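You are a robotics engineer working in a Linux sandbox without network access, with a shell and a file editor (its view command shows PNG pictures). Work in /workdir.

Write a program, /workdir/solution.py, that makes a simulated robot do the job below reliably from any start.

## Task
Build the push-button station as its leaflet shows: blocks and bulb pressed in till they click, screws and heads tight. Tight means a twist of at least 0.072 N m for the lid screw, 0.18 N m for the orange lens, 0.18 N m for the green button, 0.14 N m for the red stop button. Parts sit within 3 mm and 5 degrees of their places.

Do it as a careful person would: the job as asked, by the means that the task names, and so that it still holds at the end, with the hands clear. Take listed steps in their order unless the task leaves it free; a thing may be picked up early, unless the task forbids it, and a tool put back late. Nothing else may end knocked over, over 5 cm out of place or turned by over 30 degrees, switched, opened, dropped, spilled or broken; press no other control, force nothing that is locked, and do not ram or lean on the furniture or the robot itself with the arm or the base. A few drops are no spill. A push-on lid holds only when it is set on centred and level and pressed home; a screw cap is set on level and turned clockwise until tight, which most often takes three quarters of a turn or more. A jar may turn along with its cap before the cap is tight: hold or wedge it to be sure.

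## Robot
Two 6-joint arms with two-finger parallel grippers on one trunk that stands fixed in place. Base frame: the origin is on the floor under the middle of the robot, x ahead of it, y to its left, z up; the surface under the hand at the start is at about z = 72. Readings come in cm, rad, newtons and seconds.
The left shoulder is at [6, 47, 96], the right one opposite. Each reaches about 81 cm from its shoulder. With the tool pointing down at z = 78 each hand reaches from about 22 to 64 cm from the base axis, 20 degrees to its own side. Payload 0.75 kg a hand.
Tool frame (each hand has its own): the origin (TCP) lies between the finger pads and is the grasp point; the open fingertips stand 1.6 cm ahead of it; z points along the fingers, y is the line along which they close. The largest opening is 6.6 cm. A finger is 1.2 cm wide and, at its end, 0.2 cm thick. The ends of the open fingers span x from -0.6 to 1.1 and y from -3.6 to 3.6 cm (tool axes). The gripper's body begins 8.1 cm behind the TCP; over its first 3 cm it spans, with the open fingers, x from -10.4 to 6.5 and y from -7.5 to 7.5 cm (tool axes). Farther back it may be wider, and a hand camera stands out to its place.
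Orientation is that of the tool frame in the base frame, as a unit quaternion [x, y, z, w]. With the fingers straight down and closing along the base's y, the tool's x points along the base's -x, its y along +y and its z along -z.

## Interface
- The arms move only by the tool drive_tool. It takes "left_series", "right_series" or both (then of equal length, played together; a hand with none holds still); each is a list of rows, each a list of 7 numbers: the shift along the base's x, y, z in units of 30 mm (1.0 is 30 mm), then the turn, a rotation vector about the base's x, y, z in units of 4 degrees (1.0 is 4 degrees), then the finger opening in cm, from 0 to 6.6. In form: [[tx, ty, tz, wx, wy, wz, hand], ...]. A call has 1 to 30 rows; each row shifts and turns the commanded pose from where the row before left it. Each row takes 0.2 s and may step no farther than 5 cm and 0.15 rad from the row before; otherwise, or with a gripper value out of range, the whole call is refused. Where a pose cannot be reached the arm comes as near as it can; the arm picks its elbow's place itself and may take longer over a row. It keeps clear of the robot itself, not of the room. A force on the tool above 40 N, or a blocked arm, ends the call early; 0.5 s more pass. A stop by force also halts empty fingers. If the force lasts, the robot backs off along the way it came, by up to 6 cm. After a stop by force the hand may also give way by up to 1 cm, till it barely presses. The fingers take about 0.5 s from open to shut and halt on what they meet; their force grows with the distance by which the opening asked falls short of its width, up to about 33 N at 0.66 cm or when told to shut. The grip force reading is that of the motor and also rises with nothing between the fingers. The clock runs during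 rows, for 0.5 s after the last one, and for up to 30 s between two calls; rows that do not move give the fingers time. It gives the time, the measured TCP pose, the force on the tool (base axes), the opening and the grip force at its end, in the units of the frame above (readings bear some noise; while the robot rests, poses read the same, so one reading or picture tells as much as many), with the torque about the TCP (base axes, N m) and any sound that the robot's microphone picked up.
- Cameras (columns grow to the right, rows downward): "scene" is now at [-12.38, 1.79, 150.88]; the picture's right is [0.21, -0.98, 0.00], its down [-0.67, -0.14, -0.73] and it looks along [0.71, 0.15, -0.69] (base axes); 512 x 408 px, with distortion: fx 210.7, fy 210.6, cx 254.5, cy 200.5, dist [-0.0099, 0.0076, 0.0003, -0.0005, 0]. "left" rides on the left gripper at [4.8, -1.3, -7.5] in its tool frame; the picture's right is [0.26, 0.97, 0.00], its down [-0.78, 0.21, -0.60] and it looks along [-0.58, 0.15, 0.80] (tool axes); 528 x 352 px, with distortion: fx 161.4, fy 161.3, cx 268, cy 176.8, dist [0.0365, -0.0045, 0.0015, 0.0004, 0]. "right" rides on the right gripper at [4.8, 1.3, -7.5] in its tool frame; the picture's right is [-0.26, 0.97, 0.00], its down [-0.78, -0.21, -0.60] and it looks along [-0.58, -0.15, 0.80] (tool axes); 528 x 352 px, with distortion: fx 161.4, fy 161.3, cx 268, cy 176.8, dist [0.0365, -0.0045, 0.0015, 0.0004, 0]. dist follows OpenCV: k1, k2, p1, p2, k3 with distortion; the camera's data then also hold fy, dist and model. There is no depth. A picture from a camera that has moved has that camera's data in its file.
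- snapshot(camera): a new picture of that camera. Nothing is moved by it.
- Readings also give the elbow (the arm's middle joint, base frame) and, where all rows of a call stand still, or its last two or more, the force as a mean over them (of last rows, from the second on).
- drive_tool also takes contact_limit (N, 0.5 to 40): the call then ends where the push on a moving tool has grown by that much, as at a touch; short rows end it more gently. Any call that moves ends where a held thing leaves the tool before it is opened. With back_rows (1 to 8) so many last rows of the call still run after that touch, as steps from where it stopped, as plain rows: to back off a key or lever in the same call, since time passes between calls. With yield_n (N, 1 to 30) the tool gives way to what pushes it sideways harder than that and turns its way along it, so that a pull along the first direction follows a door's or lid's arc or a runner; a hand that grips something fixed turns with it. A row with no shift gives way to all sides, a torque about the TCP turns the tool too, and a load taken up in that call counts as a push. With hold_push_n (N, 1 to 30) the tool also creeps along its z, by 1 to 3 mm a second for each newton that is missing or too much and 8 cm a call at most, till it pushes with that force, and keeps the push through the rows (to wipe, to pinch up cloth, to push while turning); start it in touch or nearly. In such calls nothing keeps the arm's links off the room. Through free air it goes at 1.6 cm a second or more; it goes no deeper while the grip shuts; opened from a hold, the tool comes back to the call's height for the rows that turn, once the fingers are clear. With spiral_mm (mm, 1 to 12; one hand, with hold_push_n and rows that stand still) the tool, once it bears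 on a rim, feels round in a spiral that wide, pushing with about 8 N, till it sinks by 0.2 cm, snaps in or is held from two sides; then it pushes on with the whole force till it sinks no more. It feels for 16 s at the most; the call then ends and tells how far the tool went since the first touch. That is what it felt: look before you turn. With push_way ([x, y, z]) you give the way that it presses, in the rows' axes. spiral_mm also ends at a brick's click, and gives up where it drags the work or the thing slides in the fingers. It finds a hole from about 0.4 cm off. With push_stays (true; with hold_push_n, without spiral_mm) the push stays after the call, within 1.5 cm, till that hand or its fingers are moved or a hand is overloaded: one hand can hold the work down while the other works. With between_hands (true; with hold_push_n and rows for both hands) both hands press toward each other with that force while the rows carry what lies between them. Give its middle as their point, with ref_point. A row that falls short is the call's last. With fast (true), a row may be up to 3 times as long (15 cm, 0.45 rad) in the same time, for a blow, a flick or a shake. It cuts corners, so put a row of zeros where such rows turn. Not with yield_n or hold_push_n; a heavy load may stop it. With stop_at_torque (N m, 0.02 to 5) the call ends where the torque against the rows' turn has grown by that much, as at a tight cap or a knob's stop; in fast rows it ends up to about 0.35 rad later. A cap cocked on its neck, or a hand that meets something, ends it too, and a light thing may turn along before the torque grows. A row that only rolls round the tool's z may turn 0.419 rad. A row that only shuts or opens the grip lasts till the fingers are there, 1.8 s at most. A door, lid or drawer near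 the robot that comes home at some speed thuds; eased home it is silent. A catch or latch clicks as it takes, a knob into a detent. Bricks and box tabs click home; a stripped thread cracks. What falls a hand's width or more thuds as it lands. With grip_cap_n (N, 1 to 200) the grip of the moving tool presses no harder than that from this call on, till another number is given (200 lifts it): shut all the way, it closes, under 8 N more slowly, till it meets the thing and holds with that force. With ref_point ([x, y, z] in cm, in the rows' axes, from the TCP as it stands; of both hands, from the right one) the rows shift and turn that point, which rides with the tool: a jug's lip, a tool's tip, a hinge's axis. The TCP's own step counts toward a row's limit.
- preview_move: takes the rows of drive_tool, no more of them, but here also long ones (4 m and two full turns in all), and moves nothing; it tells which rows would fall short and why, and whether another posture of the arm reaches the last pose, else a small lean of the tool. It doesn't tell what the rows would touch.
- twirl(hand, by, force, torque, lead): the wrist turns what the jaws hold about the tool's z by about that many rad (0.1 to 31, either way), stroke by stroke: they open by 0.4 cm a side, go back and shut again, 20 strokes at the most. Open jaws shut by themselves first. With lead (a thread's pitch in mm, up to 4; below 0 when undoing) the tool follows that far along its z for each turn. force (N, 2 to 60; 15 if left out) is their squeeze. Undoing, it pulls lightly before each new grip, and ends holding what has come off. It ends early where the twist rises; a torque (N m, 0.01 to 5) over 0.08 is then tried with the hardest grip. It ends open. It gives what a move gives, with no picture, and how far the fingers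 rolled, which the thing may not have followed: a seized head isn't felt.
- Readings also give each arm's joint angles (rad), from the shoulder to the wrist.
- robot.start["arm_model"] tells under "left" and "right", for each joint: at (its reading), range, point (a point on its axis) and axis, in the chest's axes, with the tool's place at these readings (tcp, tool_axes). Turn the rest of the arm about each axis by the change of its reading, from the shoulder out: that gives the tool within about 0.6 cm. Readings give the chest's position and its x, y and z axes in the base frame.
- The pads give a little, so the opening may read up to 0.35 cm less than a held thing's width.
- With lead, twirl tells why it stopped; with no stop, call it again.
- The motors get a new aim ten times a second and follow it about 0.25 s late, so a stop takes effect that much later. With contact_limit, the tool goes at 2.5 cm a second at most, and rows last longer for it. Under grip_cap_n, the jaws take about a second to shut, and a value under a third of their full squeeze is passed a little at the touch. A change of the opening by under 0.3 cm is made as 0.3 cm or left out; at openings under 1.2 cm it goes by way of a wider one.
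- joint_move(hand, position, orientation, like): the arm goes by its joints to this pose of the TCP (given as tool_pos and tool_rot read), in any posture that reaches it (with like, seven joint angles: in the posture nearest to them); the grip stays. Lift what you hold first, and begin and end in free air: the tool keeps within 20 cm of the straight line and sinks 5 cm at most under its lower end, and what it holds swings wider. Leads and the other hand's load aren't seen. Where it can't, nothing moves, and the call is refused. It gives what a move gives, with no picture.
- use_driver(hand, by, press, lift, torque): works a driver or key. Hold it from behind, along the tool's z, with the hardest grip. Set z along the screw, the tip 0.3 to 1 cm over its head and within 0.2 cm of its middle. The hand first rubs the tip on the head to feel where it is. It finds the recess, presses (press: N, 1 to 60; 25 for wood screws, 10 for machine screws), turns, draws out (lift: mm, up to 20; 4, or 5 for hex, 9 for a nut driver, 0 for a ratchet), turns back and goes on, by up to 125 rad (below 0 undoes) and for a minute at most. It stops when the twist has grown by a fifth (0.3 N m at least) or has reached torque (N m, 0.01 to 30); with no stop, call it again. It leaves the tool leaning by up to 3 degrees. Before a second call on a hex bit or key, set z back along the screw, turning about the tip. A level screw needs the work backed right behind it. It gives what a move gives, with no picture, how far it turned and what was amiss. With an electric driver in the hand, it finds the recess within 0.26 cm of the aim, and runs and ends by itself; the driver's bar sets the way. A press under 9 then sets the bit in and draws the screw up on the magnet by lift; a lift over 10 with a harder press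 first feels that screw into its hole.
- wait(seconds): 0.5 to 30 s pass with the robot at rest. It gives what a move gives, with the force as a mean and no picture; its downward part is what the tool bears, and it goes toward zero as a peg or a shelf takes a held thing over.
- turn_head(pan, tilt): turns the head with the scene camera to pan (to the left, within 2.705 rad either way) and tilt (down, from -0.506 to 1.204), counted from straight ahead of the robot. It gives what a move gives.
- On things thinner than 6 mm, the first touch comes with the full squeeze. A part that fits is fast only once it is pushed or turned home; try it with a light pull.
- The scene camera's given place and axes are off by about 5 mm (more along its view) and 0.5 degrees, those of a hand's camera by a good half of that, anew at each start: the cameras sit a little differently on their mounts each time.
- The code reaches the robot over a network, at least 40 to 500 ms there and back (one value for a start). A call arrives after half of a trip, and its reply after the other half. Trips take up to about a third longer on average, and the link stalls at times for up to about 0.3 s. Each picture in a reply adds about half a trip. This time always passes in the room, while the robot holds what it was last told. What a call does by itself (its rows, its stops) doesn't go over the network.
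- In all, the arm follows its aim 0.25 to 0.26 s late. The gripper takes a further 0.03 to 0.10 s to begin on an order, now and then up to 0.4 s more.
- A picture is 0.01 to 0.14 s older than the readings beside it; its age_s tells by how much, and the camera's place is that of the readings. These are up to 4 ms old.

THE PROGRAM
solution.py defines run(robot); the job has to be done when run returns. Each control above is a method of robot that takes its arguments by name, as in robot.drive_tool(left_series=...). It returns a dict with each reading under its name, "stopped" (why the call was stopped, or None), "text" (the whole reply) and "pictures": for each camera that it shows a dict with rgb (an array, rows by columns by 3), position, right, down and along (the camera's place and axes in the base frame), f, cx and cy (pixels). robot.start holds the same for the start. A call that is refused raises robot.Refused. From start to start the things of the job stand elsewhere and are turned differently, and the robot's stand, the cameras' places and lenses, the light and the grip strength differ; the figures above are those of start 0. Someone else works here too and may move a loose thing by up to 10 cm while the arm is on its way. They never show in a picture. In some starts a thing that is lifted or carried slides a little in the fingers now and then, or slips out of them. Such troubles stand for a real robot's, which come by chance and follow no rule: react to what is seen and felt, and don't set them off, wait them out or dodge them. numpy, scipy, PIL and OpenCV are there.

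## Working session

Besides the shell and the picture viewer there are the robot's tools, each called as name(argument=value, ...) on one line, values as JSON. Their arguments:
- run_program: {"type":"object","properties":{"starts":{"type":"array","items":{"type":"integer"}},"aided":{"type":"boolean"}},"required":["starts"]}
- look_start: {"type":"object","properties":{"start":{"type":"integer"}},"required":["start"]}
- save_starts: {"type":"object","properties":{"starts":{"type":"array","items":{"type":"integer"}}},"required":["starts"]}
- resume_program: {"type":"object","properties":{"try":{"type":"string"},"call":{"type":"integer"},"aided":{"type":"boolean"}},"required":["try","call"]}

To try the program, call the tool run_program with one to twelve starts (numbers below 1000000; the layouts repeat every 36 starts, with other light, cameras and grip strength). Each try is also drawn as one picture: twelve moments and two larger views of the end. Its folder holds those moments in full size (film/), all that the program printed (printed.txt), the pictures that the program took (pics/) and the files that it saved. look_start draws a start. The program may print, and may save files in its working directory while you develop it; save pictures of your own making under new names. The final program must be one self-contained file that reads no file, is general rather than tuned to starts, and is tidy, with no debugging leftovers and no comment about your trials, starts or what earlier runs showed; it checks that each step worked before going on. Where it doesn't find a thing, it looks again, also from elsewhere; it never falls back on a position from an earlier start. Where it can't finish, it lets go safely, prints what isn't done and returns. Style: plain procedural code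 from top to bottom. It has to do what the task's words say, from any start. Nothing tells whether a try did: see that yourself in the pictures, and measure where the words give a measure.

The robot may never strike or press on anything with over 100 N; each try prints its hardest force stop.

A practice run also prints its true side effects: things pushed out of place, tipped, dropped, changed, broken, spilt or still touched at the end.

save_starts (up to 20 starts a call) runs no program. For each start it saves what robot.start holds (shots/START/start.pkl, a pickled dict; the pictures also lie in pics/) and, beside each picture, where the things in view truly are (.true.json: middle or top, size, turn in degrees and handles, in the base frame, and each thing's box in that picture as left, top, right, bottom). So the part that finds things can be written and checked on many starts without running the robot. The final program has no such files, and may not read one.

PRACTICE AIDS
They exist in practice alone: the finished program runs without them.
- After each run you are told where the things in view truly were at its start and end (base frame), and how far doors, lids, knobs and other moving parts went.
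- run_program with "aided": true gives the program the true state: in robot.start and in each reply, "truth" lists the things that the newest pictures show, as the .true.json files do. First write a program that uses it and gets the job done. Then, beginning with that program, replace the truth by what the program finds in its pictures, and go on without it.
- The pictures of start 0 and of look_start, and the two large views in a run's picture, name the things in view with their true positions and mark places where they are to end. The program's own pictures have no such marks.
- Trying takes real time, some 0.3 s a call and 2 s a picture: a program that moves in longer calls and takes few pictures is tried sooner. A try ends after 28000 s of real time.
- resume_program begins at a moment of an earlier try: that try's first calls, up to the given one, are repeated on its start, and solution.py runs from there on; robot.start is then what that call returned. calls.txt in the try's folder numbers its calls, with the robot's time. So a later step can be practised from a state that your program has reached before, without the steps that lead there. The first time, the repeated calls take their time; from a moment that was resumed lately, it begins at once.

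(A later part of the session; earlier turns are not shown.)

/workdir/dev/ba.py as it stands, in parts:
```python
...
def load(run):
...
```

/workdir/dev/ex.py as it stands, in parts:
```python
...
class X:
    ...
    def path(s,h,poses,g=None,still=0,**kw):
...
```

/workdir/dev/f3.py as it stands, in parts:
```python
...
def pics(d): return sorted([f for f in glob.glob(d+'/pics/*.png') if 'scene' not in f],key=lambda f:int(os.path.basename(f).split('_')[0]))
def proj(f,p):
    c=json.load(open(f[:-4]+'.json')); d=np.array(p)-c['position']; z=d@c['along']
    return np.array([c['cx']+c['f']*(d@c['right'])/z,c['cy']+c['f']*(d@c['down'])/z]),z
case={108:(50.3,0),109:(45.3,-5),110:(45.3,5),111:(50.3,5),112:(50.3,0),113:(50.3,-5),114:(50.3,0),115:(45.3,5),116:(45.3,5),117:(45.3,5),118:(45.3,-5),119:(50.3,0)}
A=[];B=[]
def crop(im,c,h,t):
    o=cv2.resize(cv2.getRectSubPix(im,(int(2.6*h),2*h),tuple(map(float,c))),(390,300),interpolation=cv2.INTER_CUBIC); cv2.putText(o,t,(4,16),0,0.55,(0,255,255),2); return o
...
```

View /workdir/v/fin_a.png

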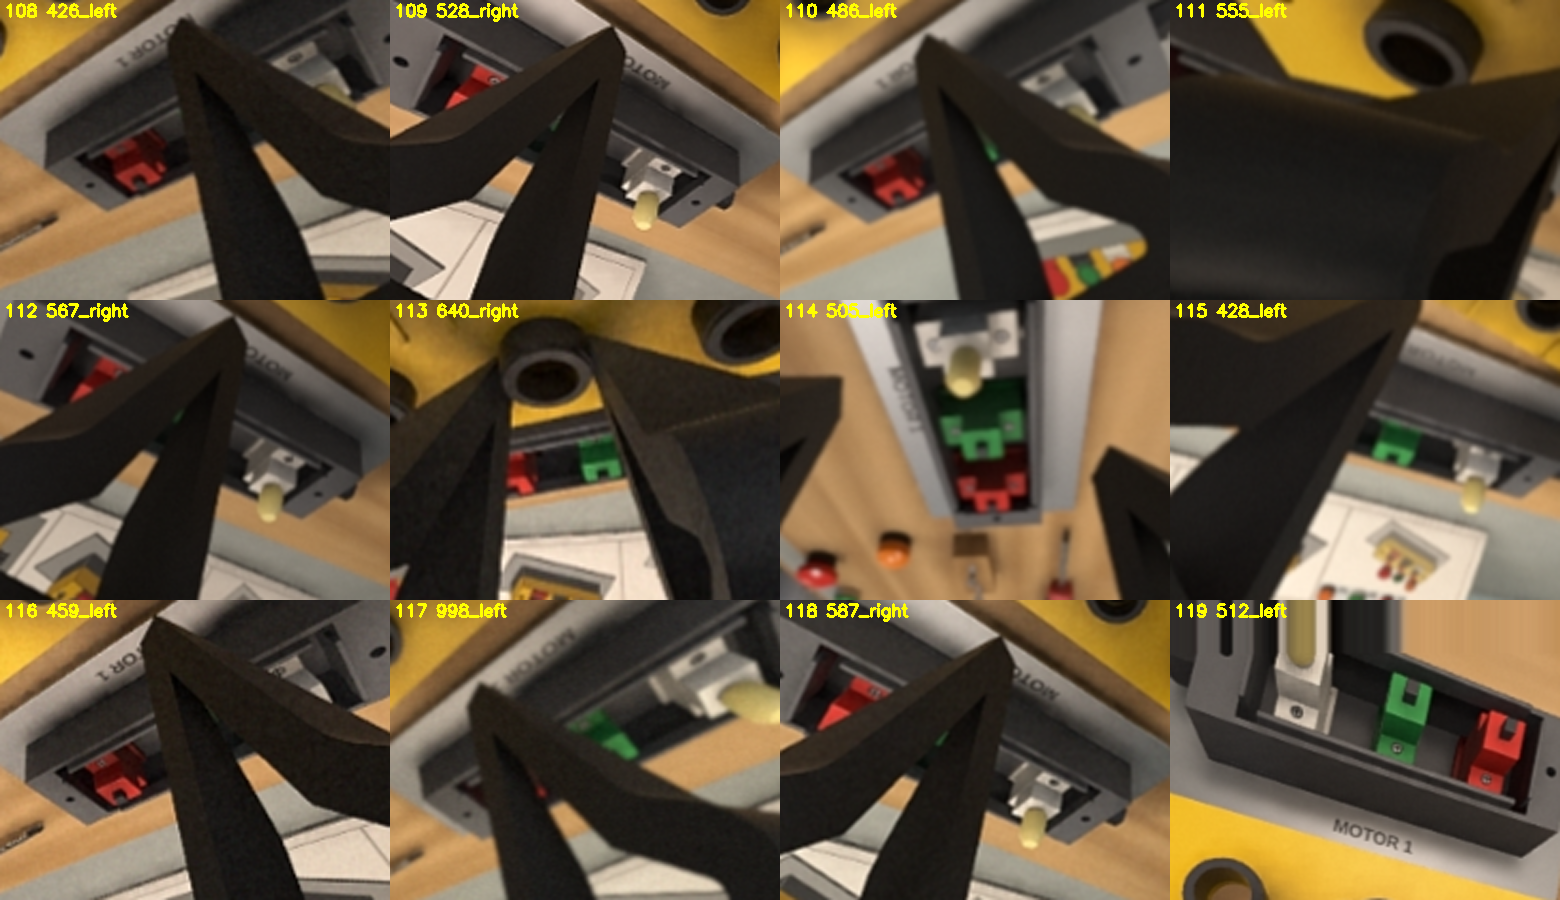

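View /workdir/v/fin_b.png

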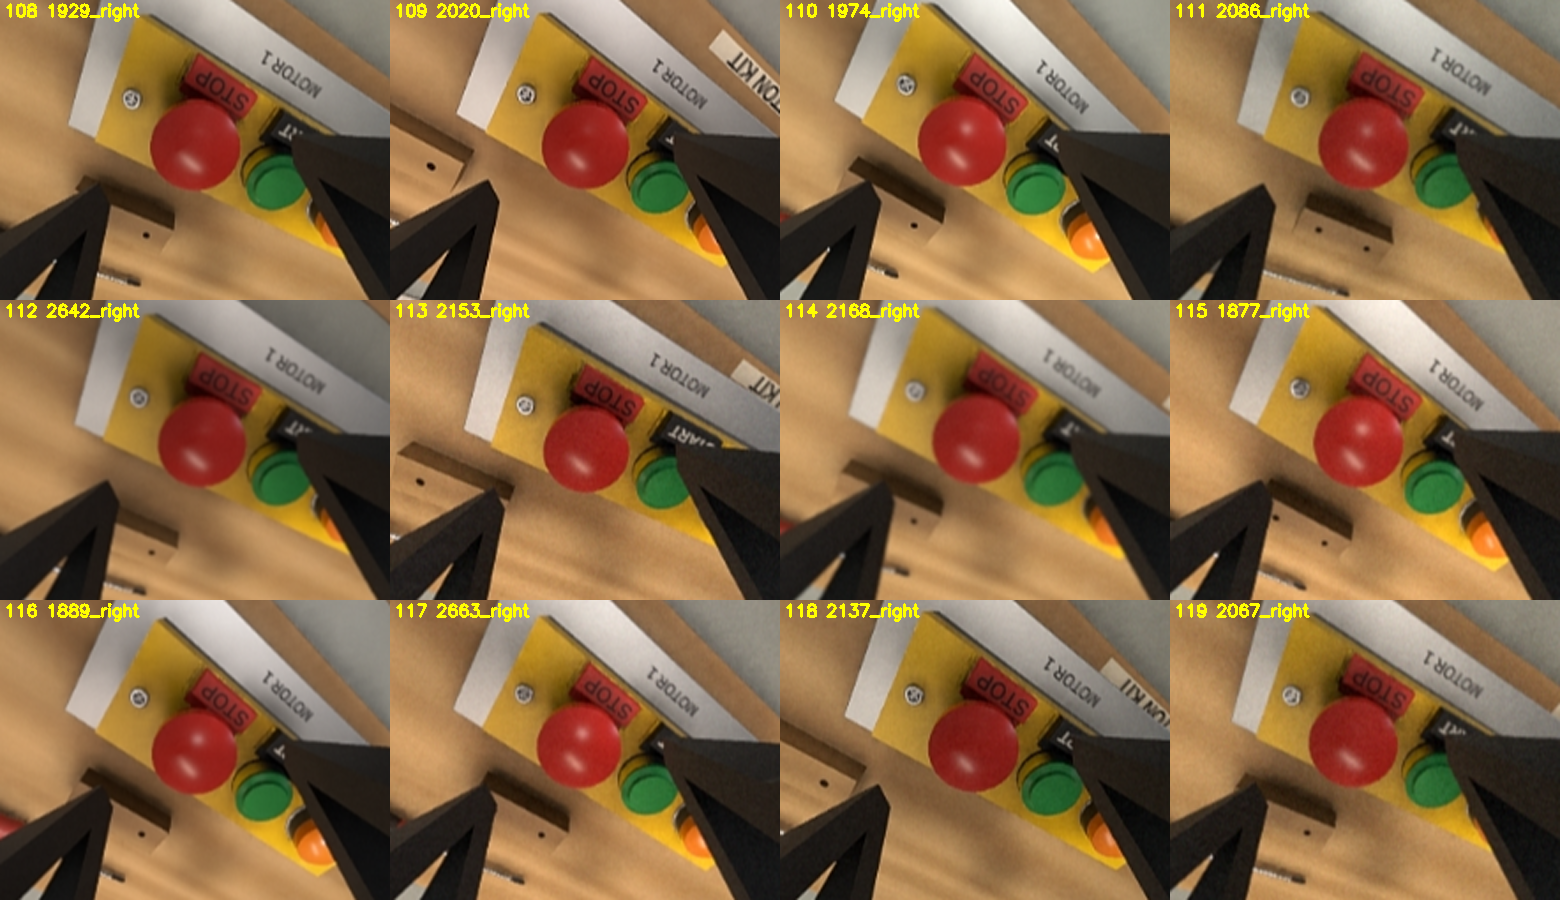

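```bash
cd /workdir/dev && cat > f4.py <<'E'
exec(open('f3.py').read().split('for s,xy')[0])
for s,xy in case.items():
    P=pics(f'/workdir/runs/068_start{s}'); C=[]
    for f in P:
        px,z=proj(f,(*xy,76.5)); pb,zb=proj(f,(xy[0],xy[1]+4.6,78.5))
        if 5<z<22 and 150<px[0]<380 and 40<px[1]<230:
            im=cv2.imread(f); h=cv2.cvtColor(cv2.getRectSubPix(im,(50,50),tuple(map(float,px))),cv2.COLOR_BGR2HSV)
            if ((h[...,0]>17)&(h[...,0]<35)&(h[...,1]>150)&(h[...,2]>70)).mean()>0.25 and C: break
            c=json.load(open(f[:-4]+'.json'))
            if np.linalg.norm(pb-(268,135))<45 and c['position'][0]>xy[0]-9: C.append((c['position'][1],crop(im,px,int(1300/z),f'{s} {os.path.basename(f)[:-4]}')))
    A.append(max(C[-3:],key=lambda c:c[0])[1])
cv2.imwrite('/workdir/v/fin_a.png',cv2.resize(np.vstack([np.hstack(A[i:i+4]) for i in (0,4,8)]),None,fx=.8,fy=.8))
E
python f4.py; cd ../runs/068_start112; awk '$4=="turn_head"{print $1,$2}' calls.txt | tr '\n' ';'; echo; ls pics | grep png | sort -n | awk -F_ '$1>2000' | sed 's/.png//' | tr '\n' ' '
```

```text
5 11.7;2195 4256.6;2287 4431.1;
2002_right 2019_right 2022_right 2025_right 2028_right 2031_right 2034_right 2038_right 2054_right 2070_right 2085_right 2102_right 2105_right 2108_right 2111_right 2121_right 2124_right 2141_right 2144_right 2147_right 2152_left 2155_left 2158_left 2163_right 2166_right 2169_right 2172_right 2180_right 2189_left 2192_left 2195_left 2198_left 2202_left 2205_left 2208_left 2211_left 2214_left 2217_left 2220_left 2223_left 2226_left 2229_left 2235_right 2238_right 2241_right 2244_right 2247_right 2250_right 2253_right 2256_right 2259_right 2262_right 2265_right 2268_right 2271_right 2274_right 2279_scene 2282_left 2285_left 2288_left 2291_left 2294_left 2297_left 2300_left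 2303_left 2306_left 2309_left 2312_left 2315_left 2318_left 2321_left 2327_right 2330_right 2333_right 2336_right 2339_right 2342_right 2345_right 2348_right 2351_right 2354_right 2357_right 2360_right 2363_right 2366_right 2371_scene 2374_left 2377_left 2380_left 2383_left 2386_left 2389_left 2392_left 2395_left 2398_left 2401_left 2404_left 2407_left 2410_left 2413_left 2419_right 2422_right 2425_right 2428_right 2431_right 2434_right 2437_right 2440_right 2443_right 2446_right 2449_right 2452_right 2455_right 2458_right 2464_right 2467_right 2470_right 2473_right 2482_right 2485_right 2487_right 2503_right 2511_right 2514_right 2517_right 2520_right 2523_right 2526_right 2529_right 2537_right 2540_right 2542_right 2549_right 2557_right 2560_right 2563_right 2566_right 2582_right 2597_right 2612_right 2630_right 2633_right 2636_right 2639_right 2642_right 2645_right 2650_left 2679_left 2682_left 2711_left 
```

View /workdir/v/fin_a.png

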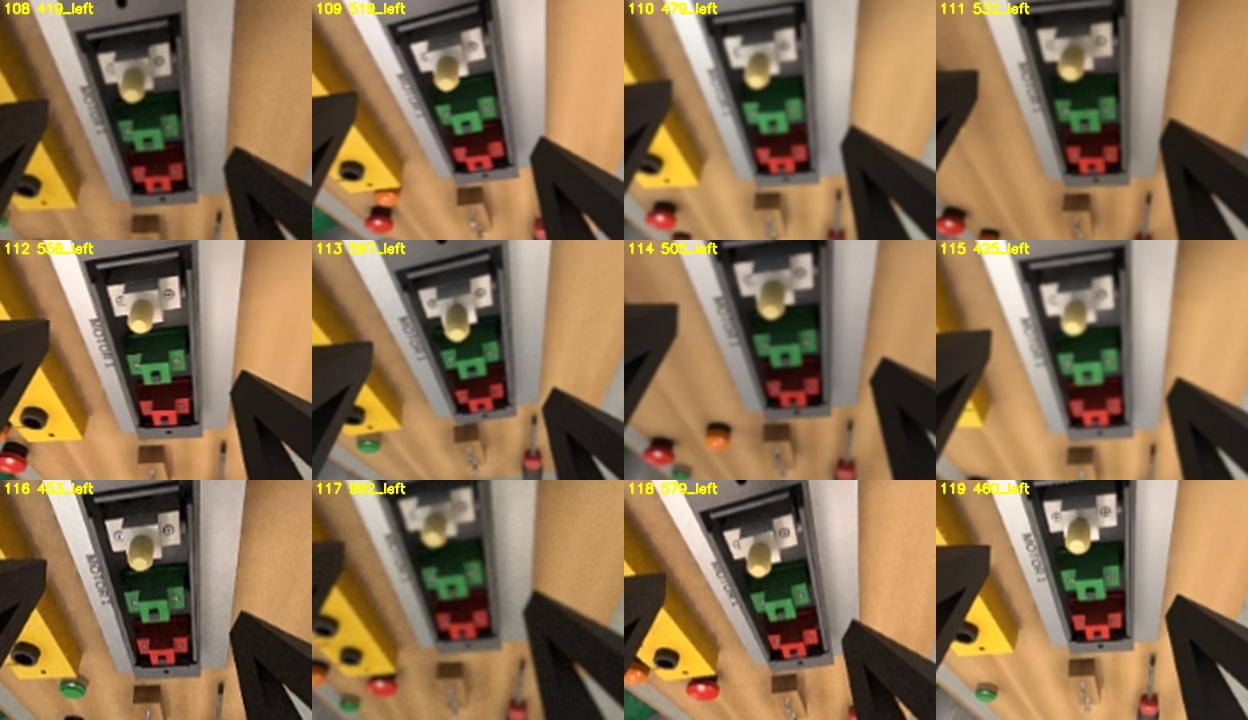

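```bash
cd /workdir/dev && cat > f5.py <<'E'
exec(open('f3.py').read().split('for s,xy')[0])
def sel(s,lo,hi): return [(s,f) for f in pics(f'/workdir/runs/068_start{s}') if lo<=int(os.path.basename(f).split('_')[0])<=hi]
L=[x for n in (2031,2111,2124,2141,2147,2172,2180,2464,2467,2473) for x in sel(112,n,n)]
P=sel(117,110,330); print([os.path.basename(f)[:-4] for _,f in P]); L+=P[::max(1,len(P)//10)][:10]
P=sel(114,520,720); print([os.path.basename(f)[:-4] for _,f in P]); L+=P[::max(1,len(P)//10)][:10]
I=[cv2.resize(crop(cv2.imread(f),(268,135),95,f'{s} {os.path.basename(f)[:-4]}'),(286,220),interpolation=cv2.INTER_AREA) for s,f in L]
cv2.imwrite('/workdir/v/fin_c.png',np.vstack([np.hstack(I[i:i+5]) for i in range(0,30,5)]))
E
python f5.py
```

```text
['112_right', '116_right', '124_left', '128_left', '131_left', '135_left', '145_left', '148_left', '152_left', '162_left', '165_left', '167_left', '178_left', '181_left', '184_left', '188_left', '195_left', '215_left', '218_left', '221_left', '227_right', '230_right', '234_right', '241_left', '245_left', '248_left', '253_left', '257_left', '260_left', '263_left', '266_left', '269_left', '273_left', '276_left', '279_left', '282_left', '285_left', '289_left', '292_left', '295_left', '302_right', '305_right', '308_right', '311_right', '314_right', '317_right', '321_right', '324_right', '327_right', '330_right']
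['527_left', '530_left', '533_left', '544_left', '547_left', '560_left', '568_left', '571_left', '574_left', '579_right', '583_right', '586_right', '591_right', '594_right', '597_right', '601_right', '613_right', '616_right', '619_right', '631_right', '639_right', '642_right', '646_right', '651_left', '654_left', '657_left', '660_left', '663_left', '666_left', '669_left', '672_left', '675_left', '678_left', '681_left', '685_left', '688_left', '691_left', '697_right', '700_right', '703_right', '706_right', '709_right', '712_right', '715_right', '719_right']
```

View /workdir/v/fin_c.png

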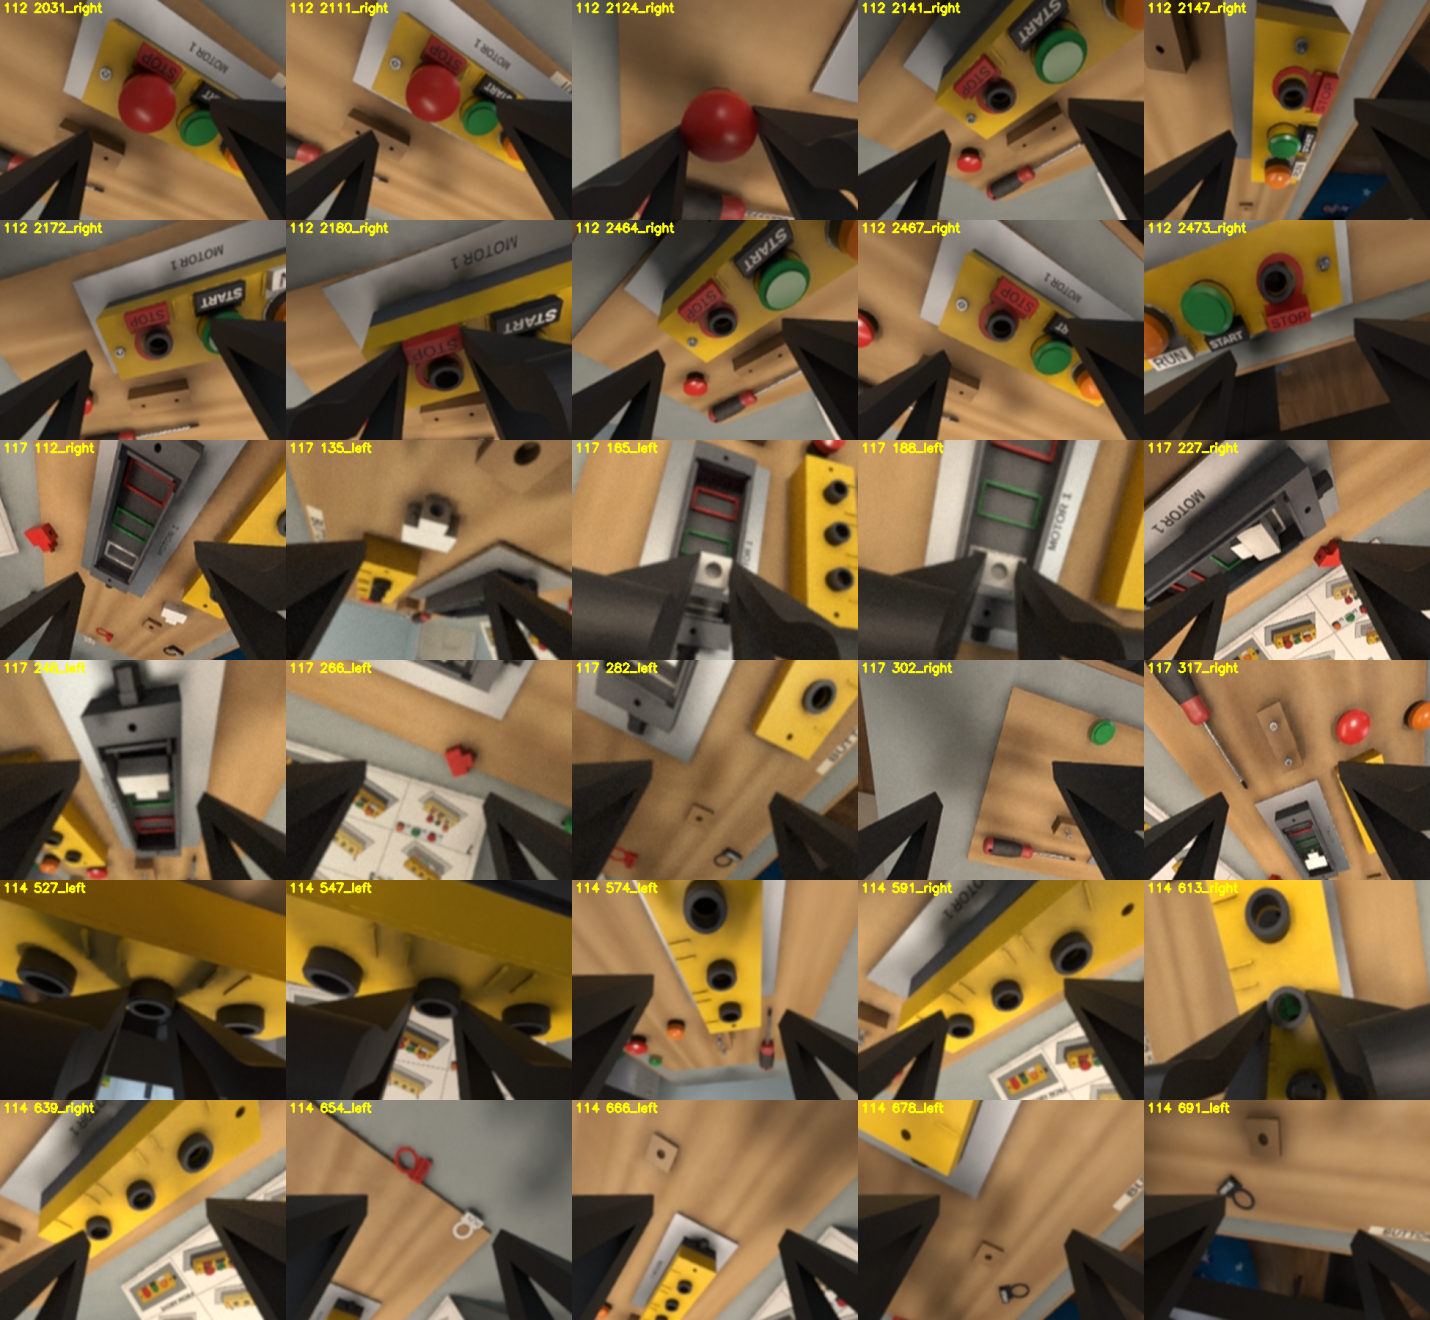

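```bash
cd /workdir && cmp solution.py runs/068_start119/solution.py && echo same && head -14 solution.py && grep -niE "debug|checkpoint|truth|pickle|open\(|trial|start [0-9]|earlier run|todo|sys\.path|sleep" solution.py; grep -n "print(" solution.py; grep -n "#" solution.py | cut -c1-150; python - <<'E'
import ast
t=ast.parse(open('/workdir/solution.py').read())
loads={n.id for n in ast.walk(t) if isinstance(n,ast.Name) and isinstance(n.ctx,ast.Load)}
print('unused functions',[f.name for f in t.body if isinstance(f,ast.FunctionDef) and f.name not in loads])
for f in t.body:
    if isinstance(f,ast.FunctionDef):
        st={n.id for n in ast.walk(f) if isinstance(n,ast.Name) and isinstance(n.ctx,ast.Store)}; ld={n.id for n in ast.walk(f) if isinstance(n,ast.Name) and isinstance(n.ctx,ast.Load)}
        if st-ld-{'_'}: print(f.name,st-ld-{'_'})
E
```

```text
same
"""Builds the push-button station: blocks, bulb, lid, screws, legend plates and heads, in the leaflet's order."""

from itertools import product
from math import acos, atan2, cos, hypot, pi, radians, sin

import cv2
import numpy as np
from scipy.spatial import ConvexHull
from scipy.spatial.transform import Rotation


# ---------------------------------------------------------------- poses and arm geometry

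X, Y, Z = np.eye(3)
2313:            print(f"Setback: {trouble}")
2339:        print(f"Not done: {step[0]}")
12:# ---------------------------------------------------------------- poses and arm geometry
129:# ---------------------------------------------------------------- shapes
130:# A shape has "edges" (rows of point, direction, the two face normals, sharpness and length)
131:# and "solids" (convex bodies, as their corners and their face planes).
217:# ---------------------------------------------------------------- the kit and the gripper (cm)
218:# Each part has its origin in the middle of its foot, z up and x away from the robot, as it sits in the station.
308:# ---------------------------------------------------------------- the parts
373:# For what is screwed in: the twist that is asked for, the height of the fingertips over the foot, and the width there.
381:# ---------------------------------------------------------------- fitting shapes to pictures
382:# A view holds a picture, its lens, its camera's pose and the solids that ride in front of it.
549:# ---------------------------------------------------------------- the arms: readings, errors and fine motion
550:# An arm's "errors" are the shift (3) and tilt (2) of its base, its joint offsets (6) and its camera's offset (6).
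782:# ---------------------------------------------------------------- what stands in the way
783:# A relief is a map of the highest thing over each spot of the bench.
863:# ---------------------------------------------------------------- survey and calibration
1087:# ---------------------------------------------------------------- finding loose parts
1088:# A colour is log(red / green), log(blue / green) and log(brightness), each taken against the board's wood
1089:# in the same light; then the spread of these three.
1408:# ---------------------------------------------------------------- planning grips and regrips
1544:# ---------------------------------------------------------------- picking up and putting down
1733:# ---------------------------------------------------------------- fitting parts
1734:# A "place" is a part's pose in the frame of the case.
1953:# ---------------------------------------------------------------- turning with the fingers
2035:# ---------------------------------------------------------------- moving the station
2130:# ---------------------------------------------------------------- the screwdriver
2266:# ---------------------------------------------------------------- the job
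unused functions ['run']
```

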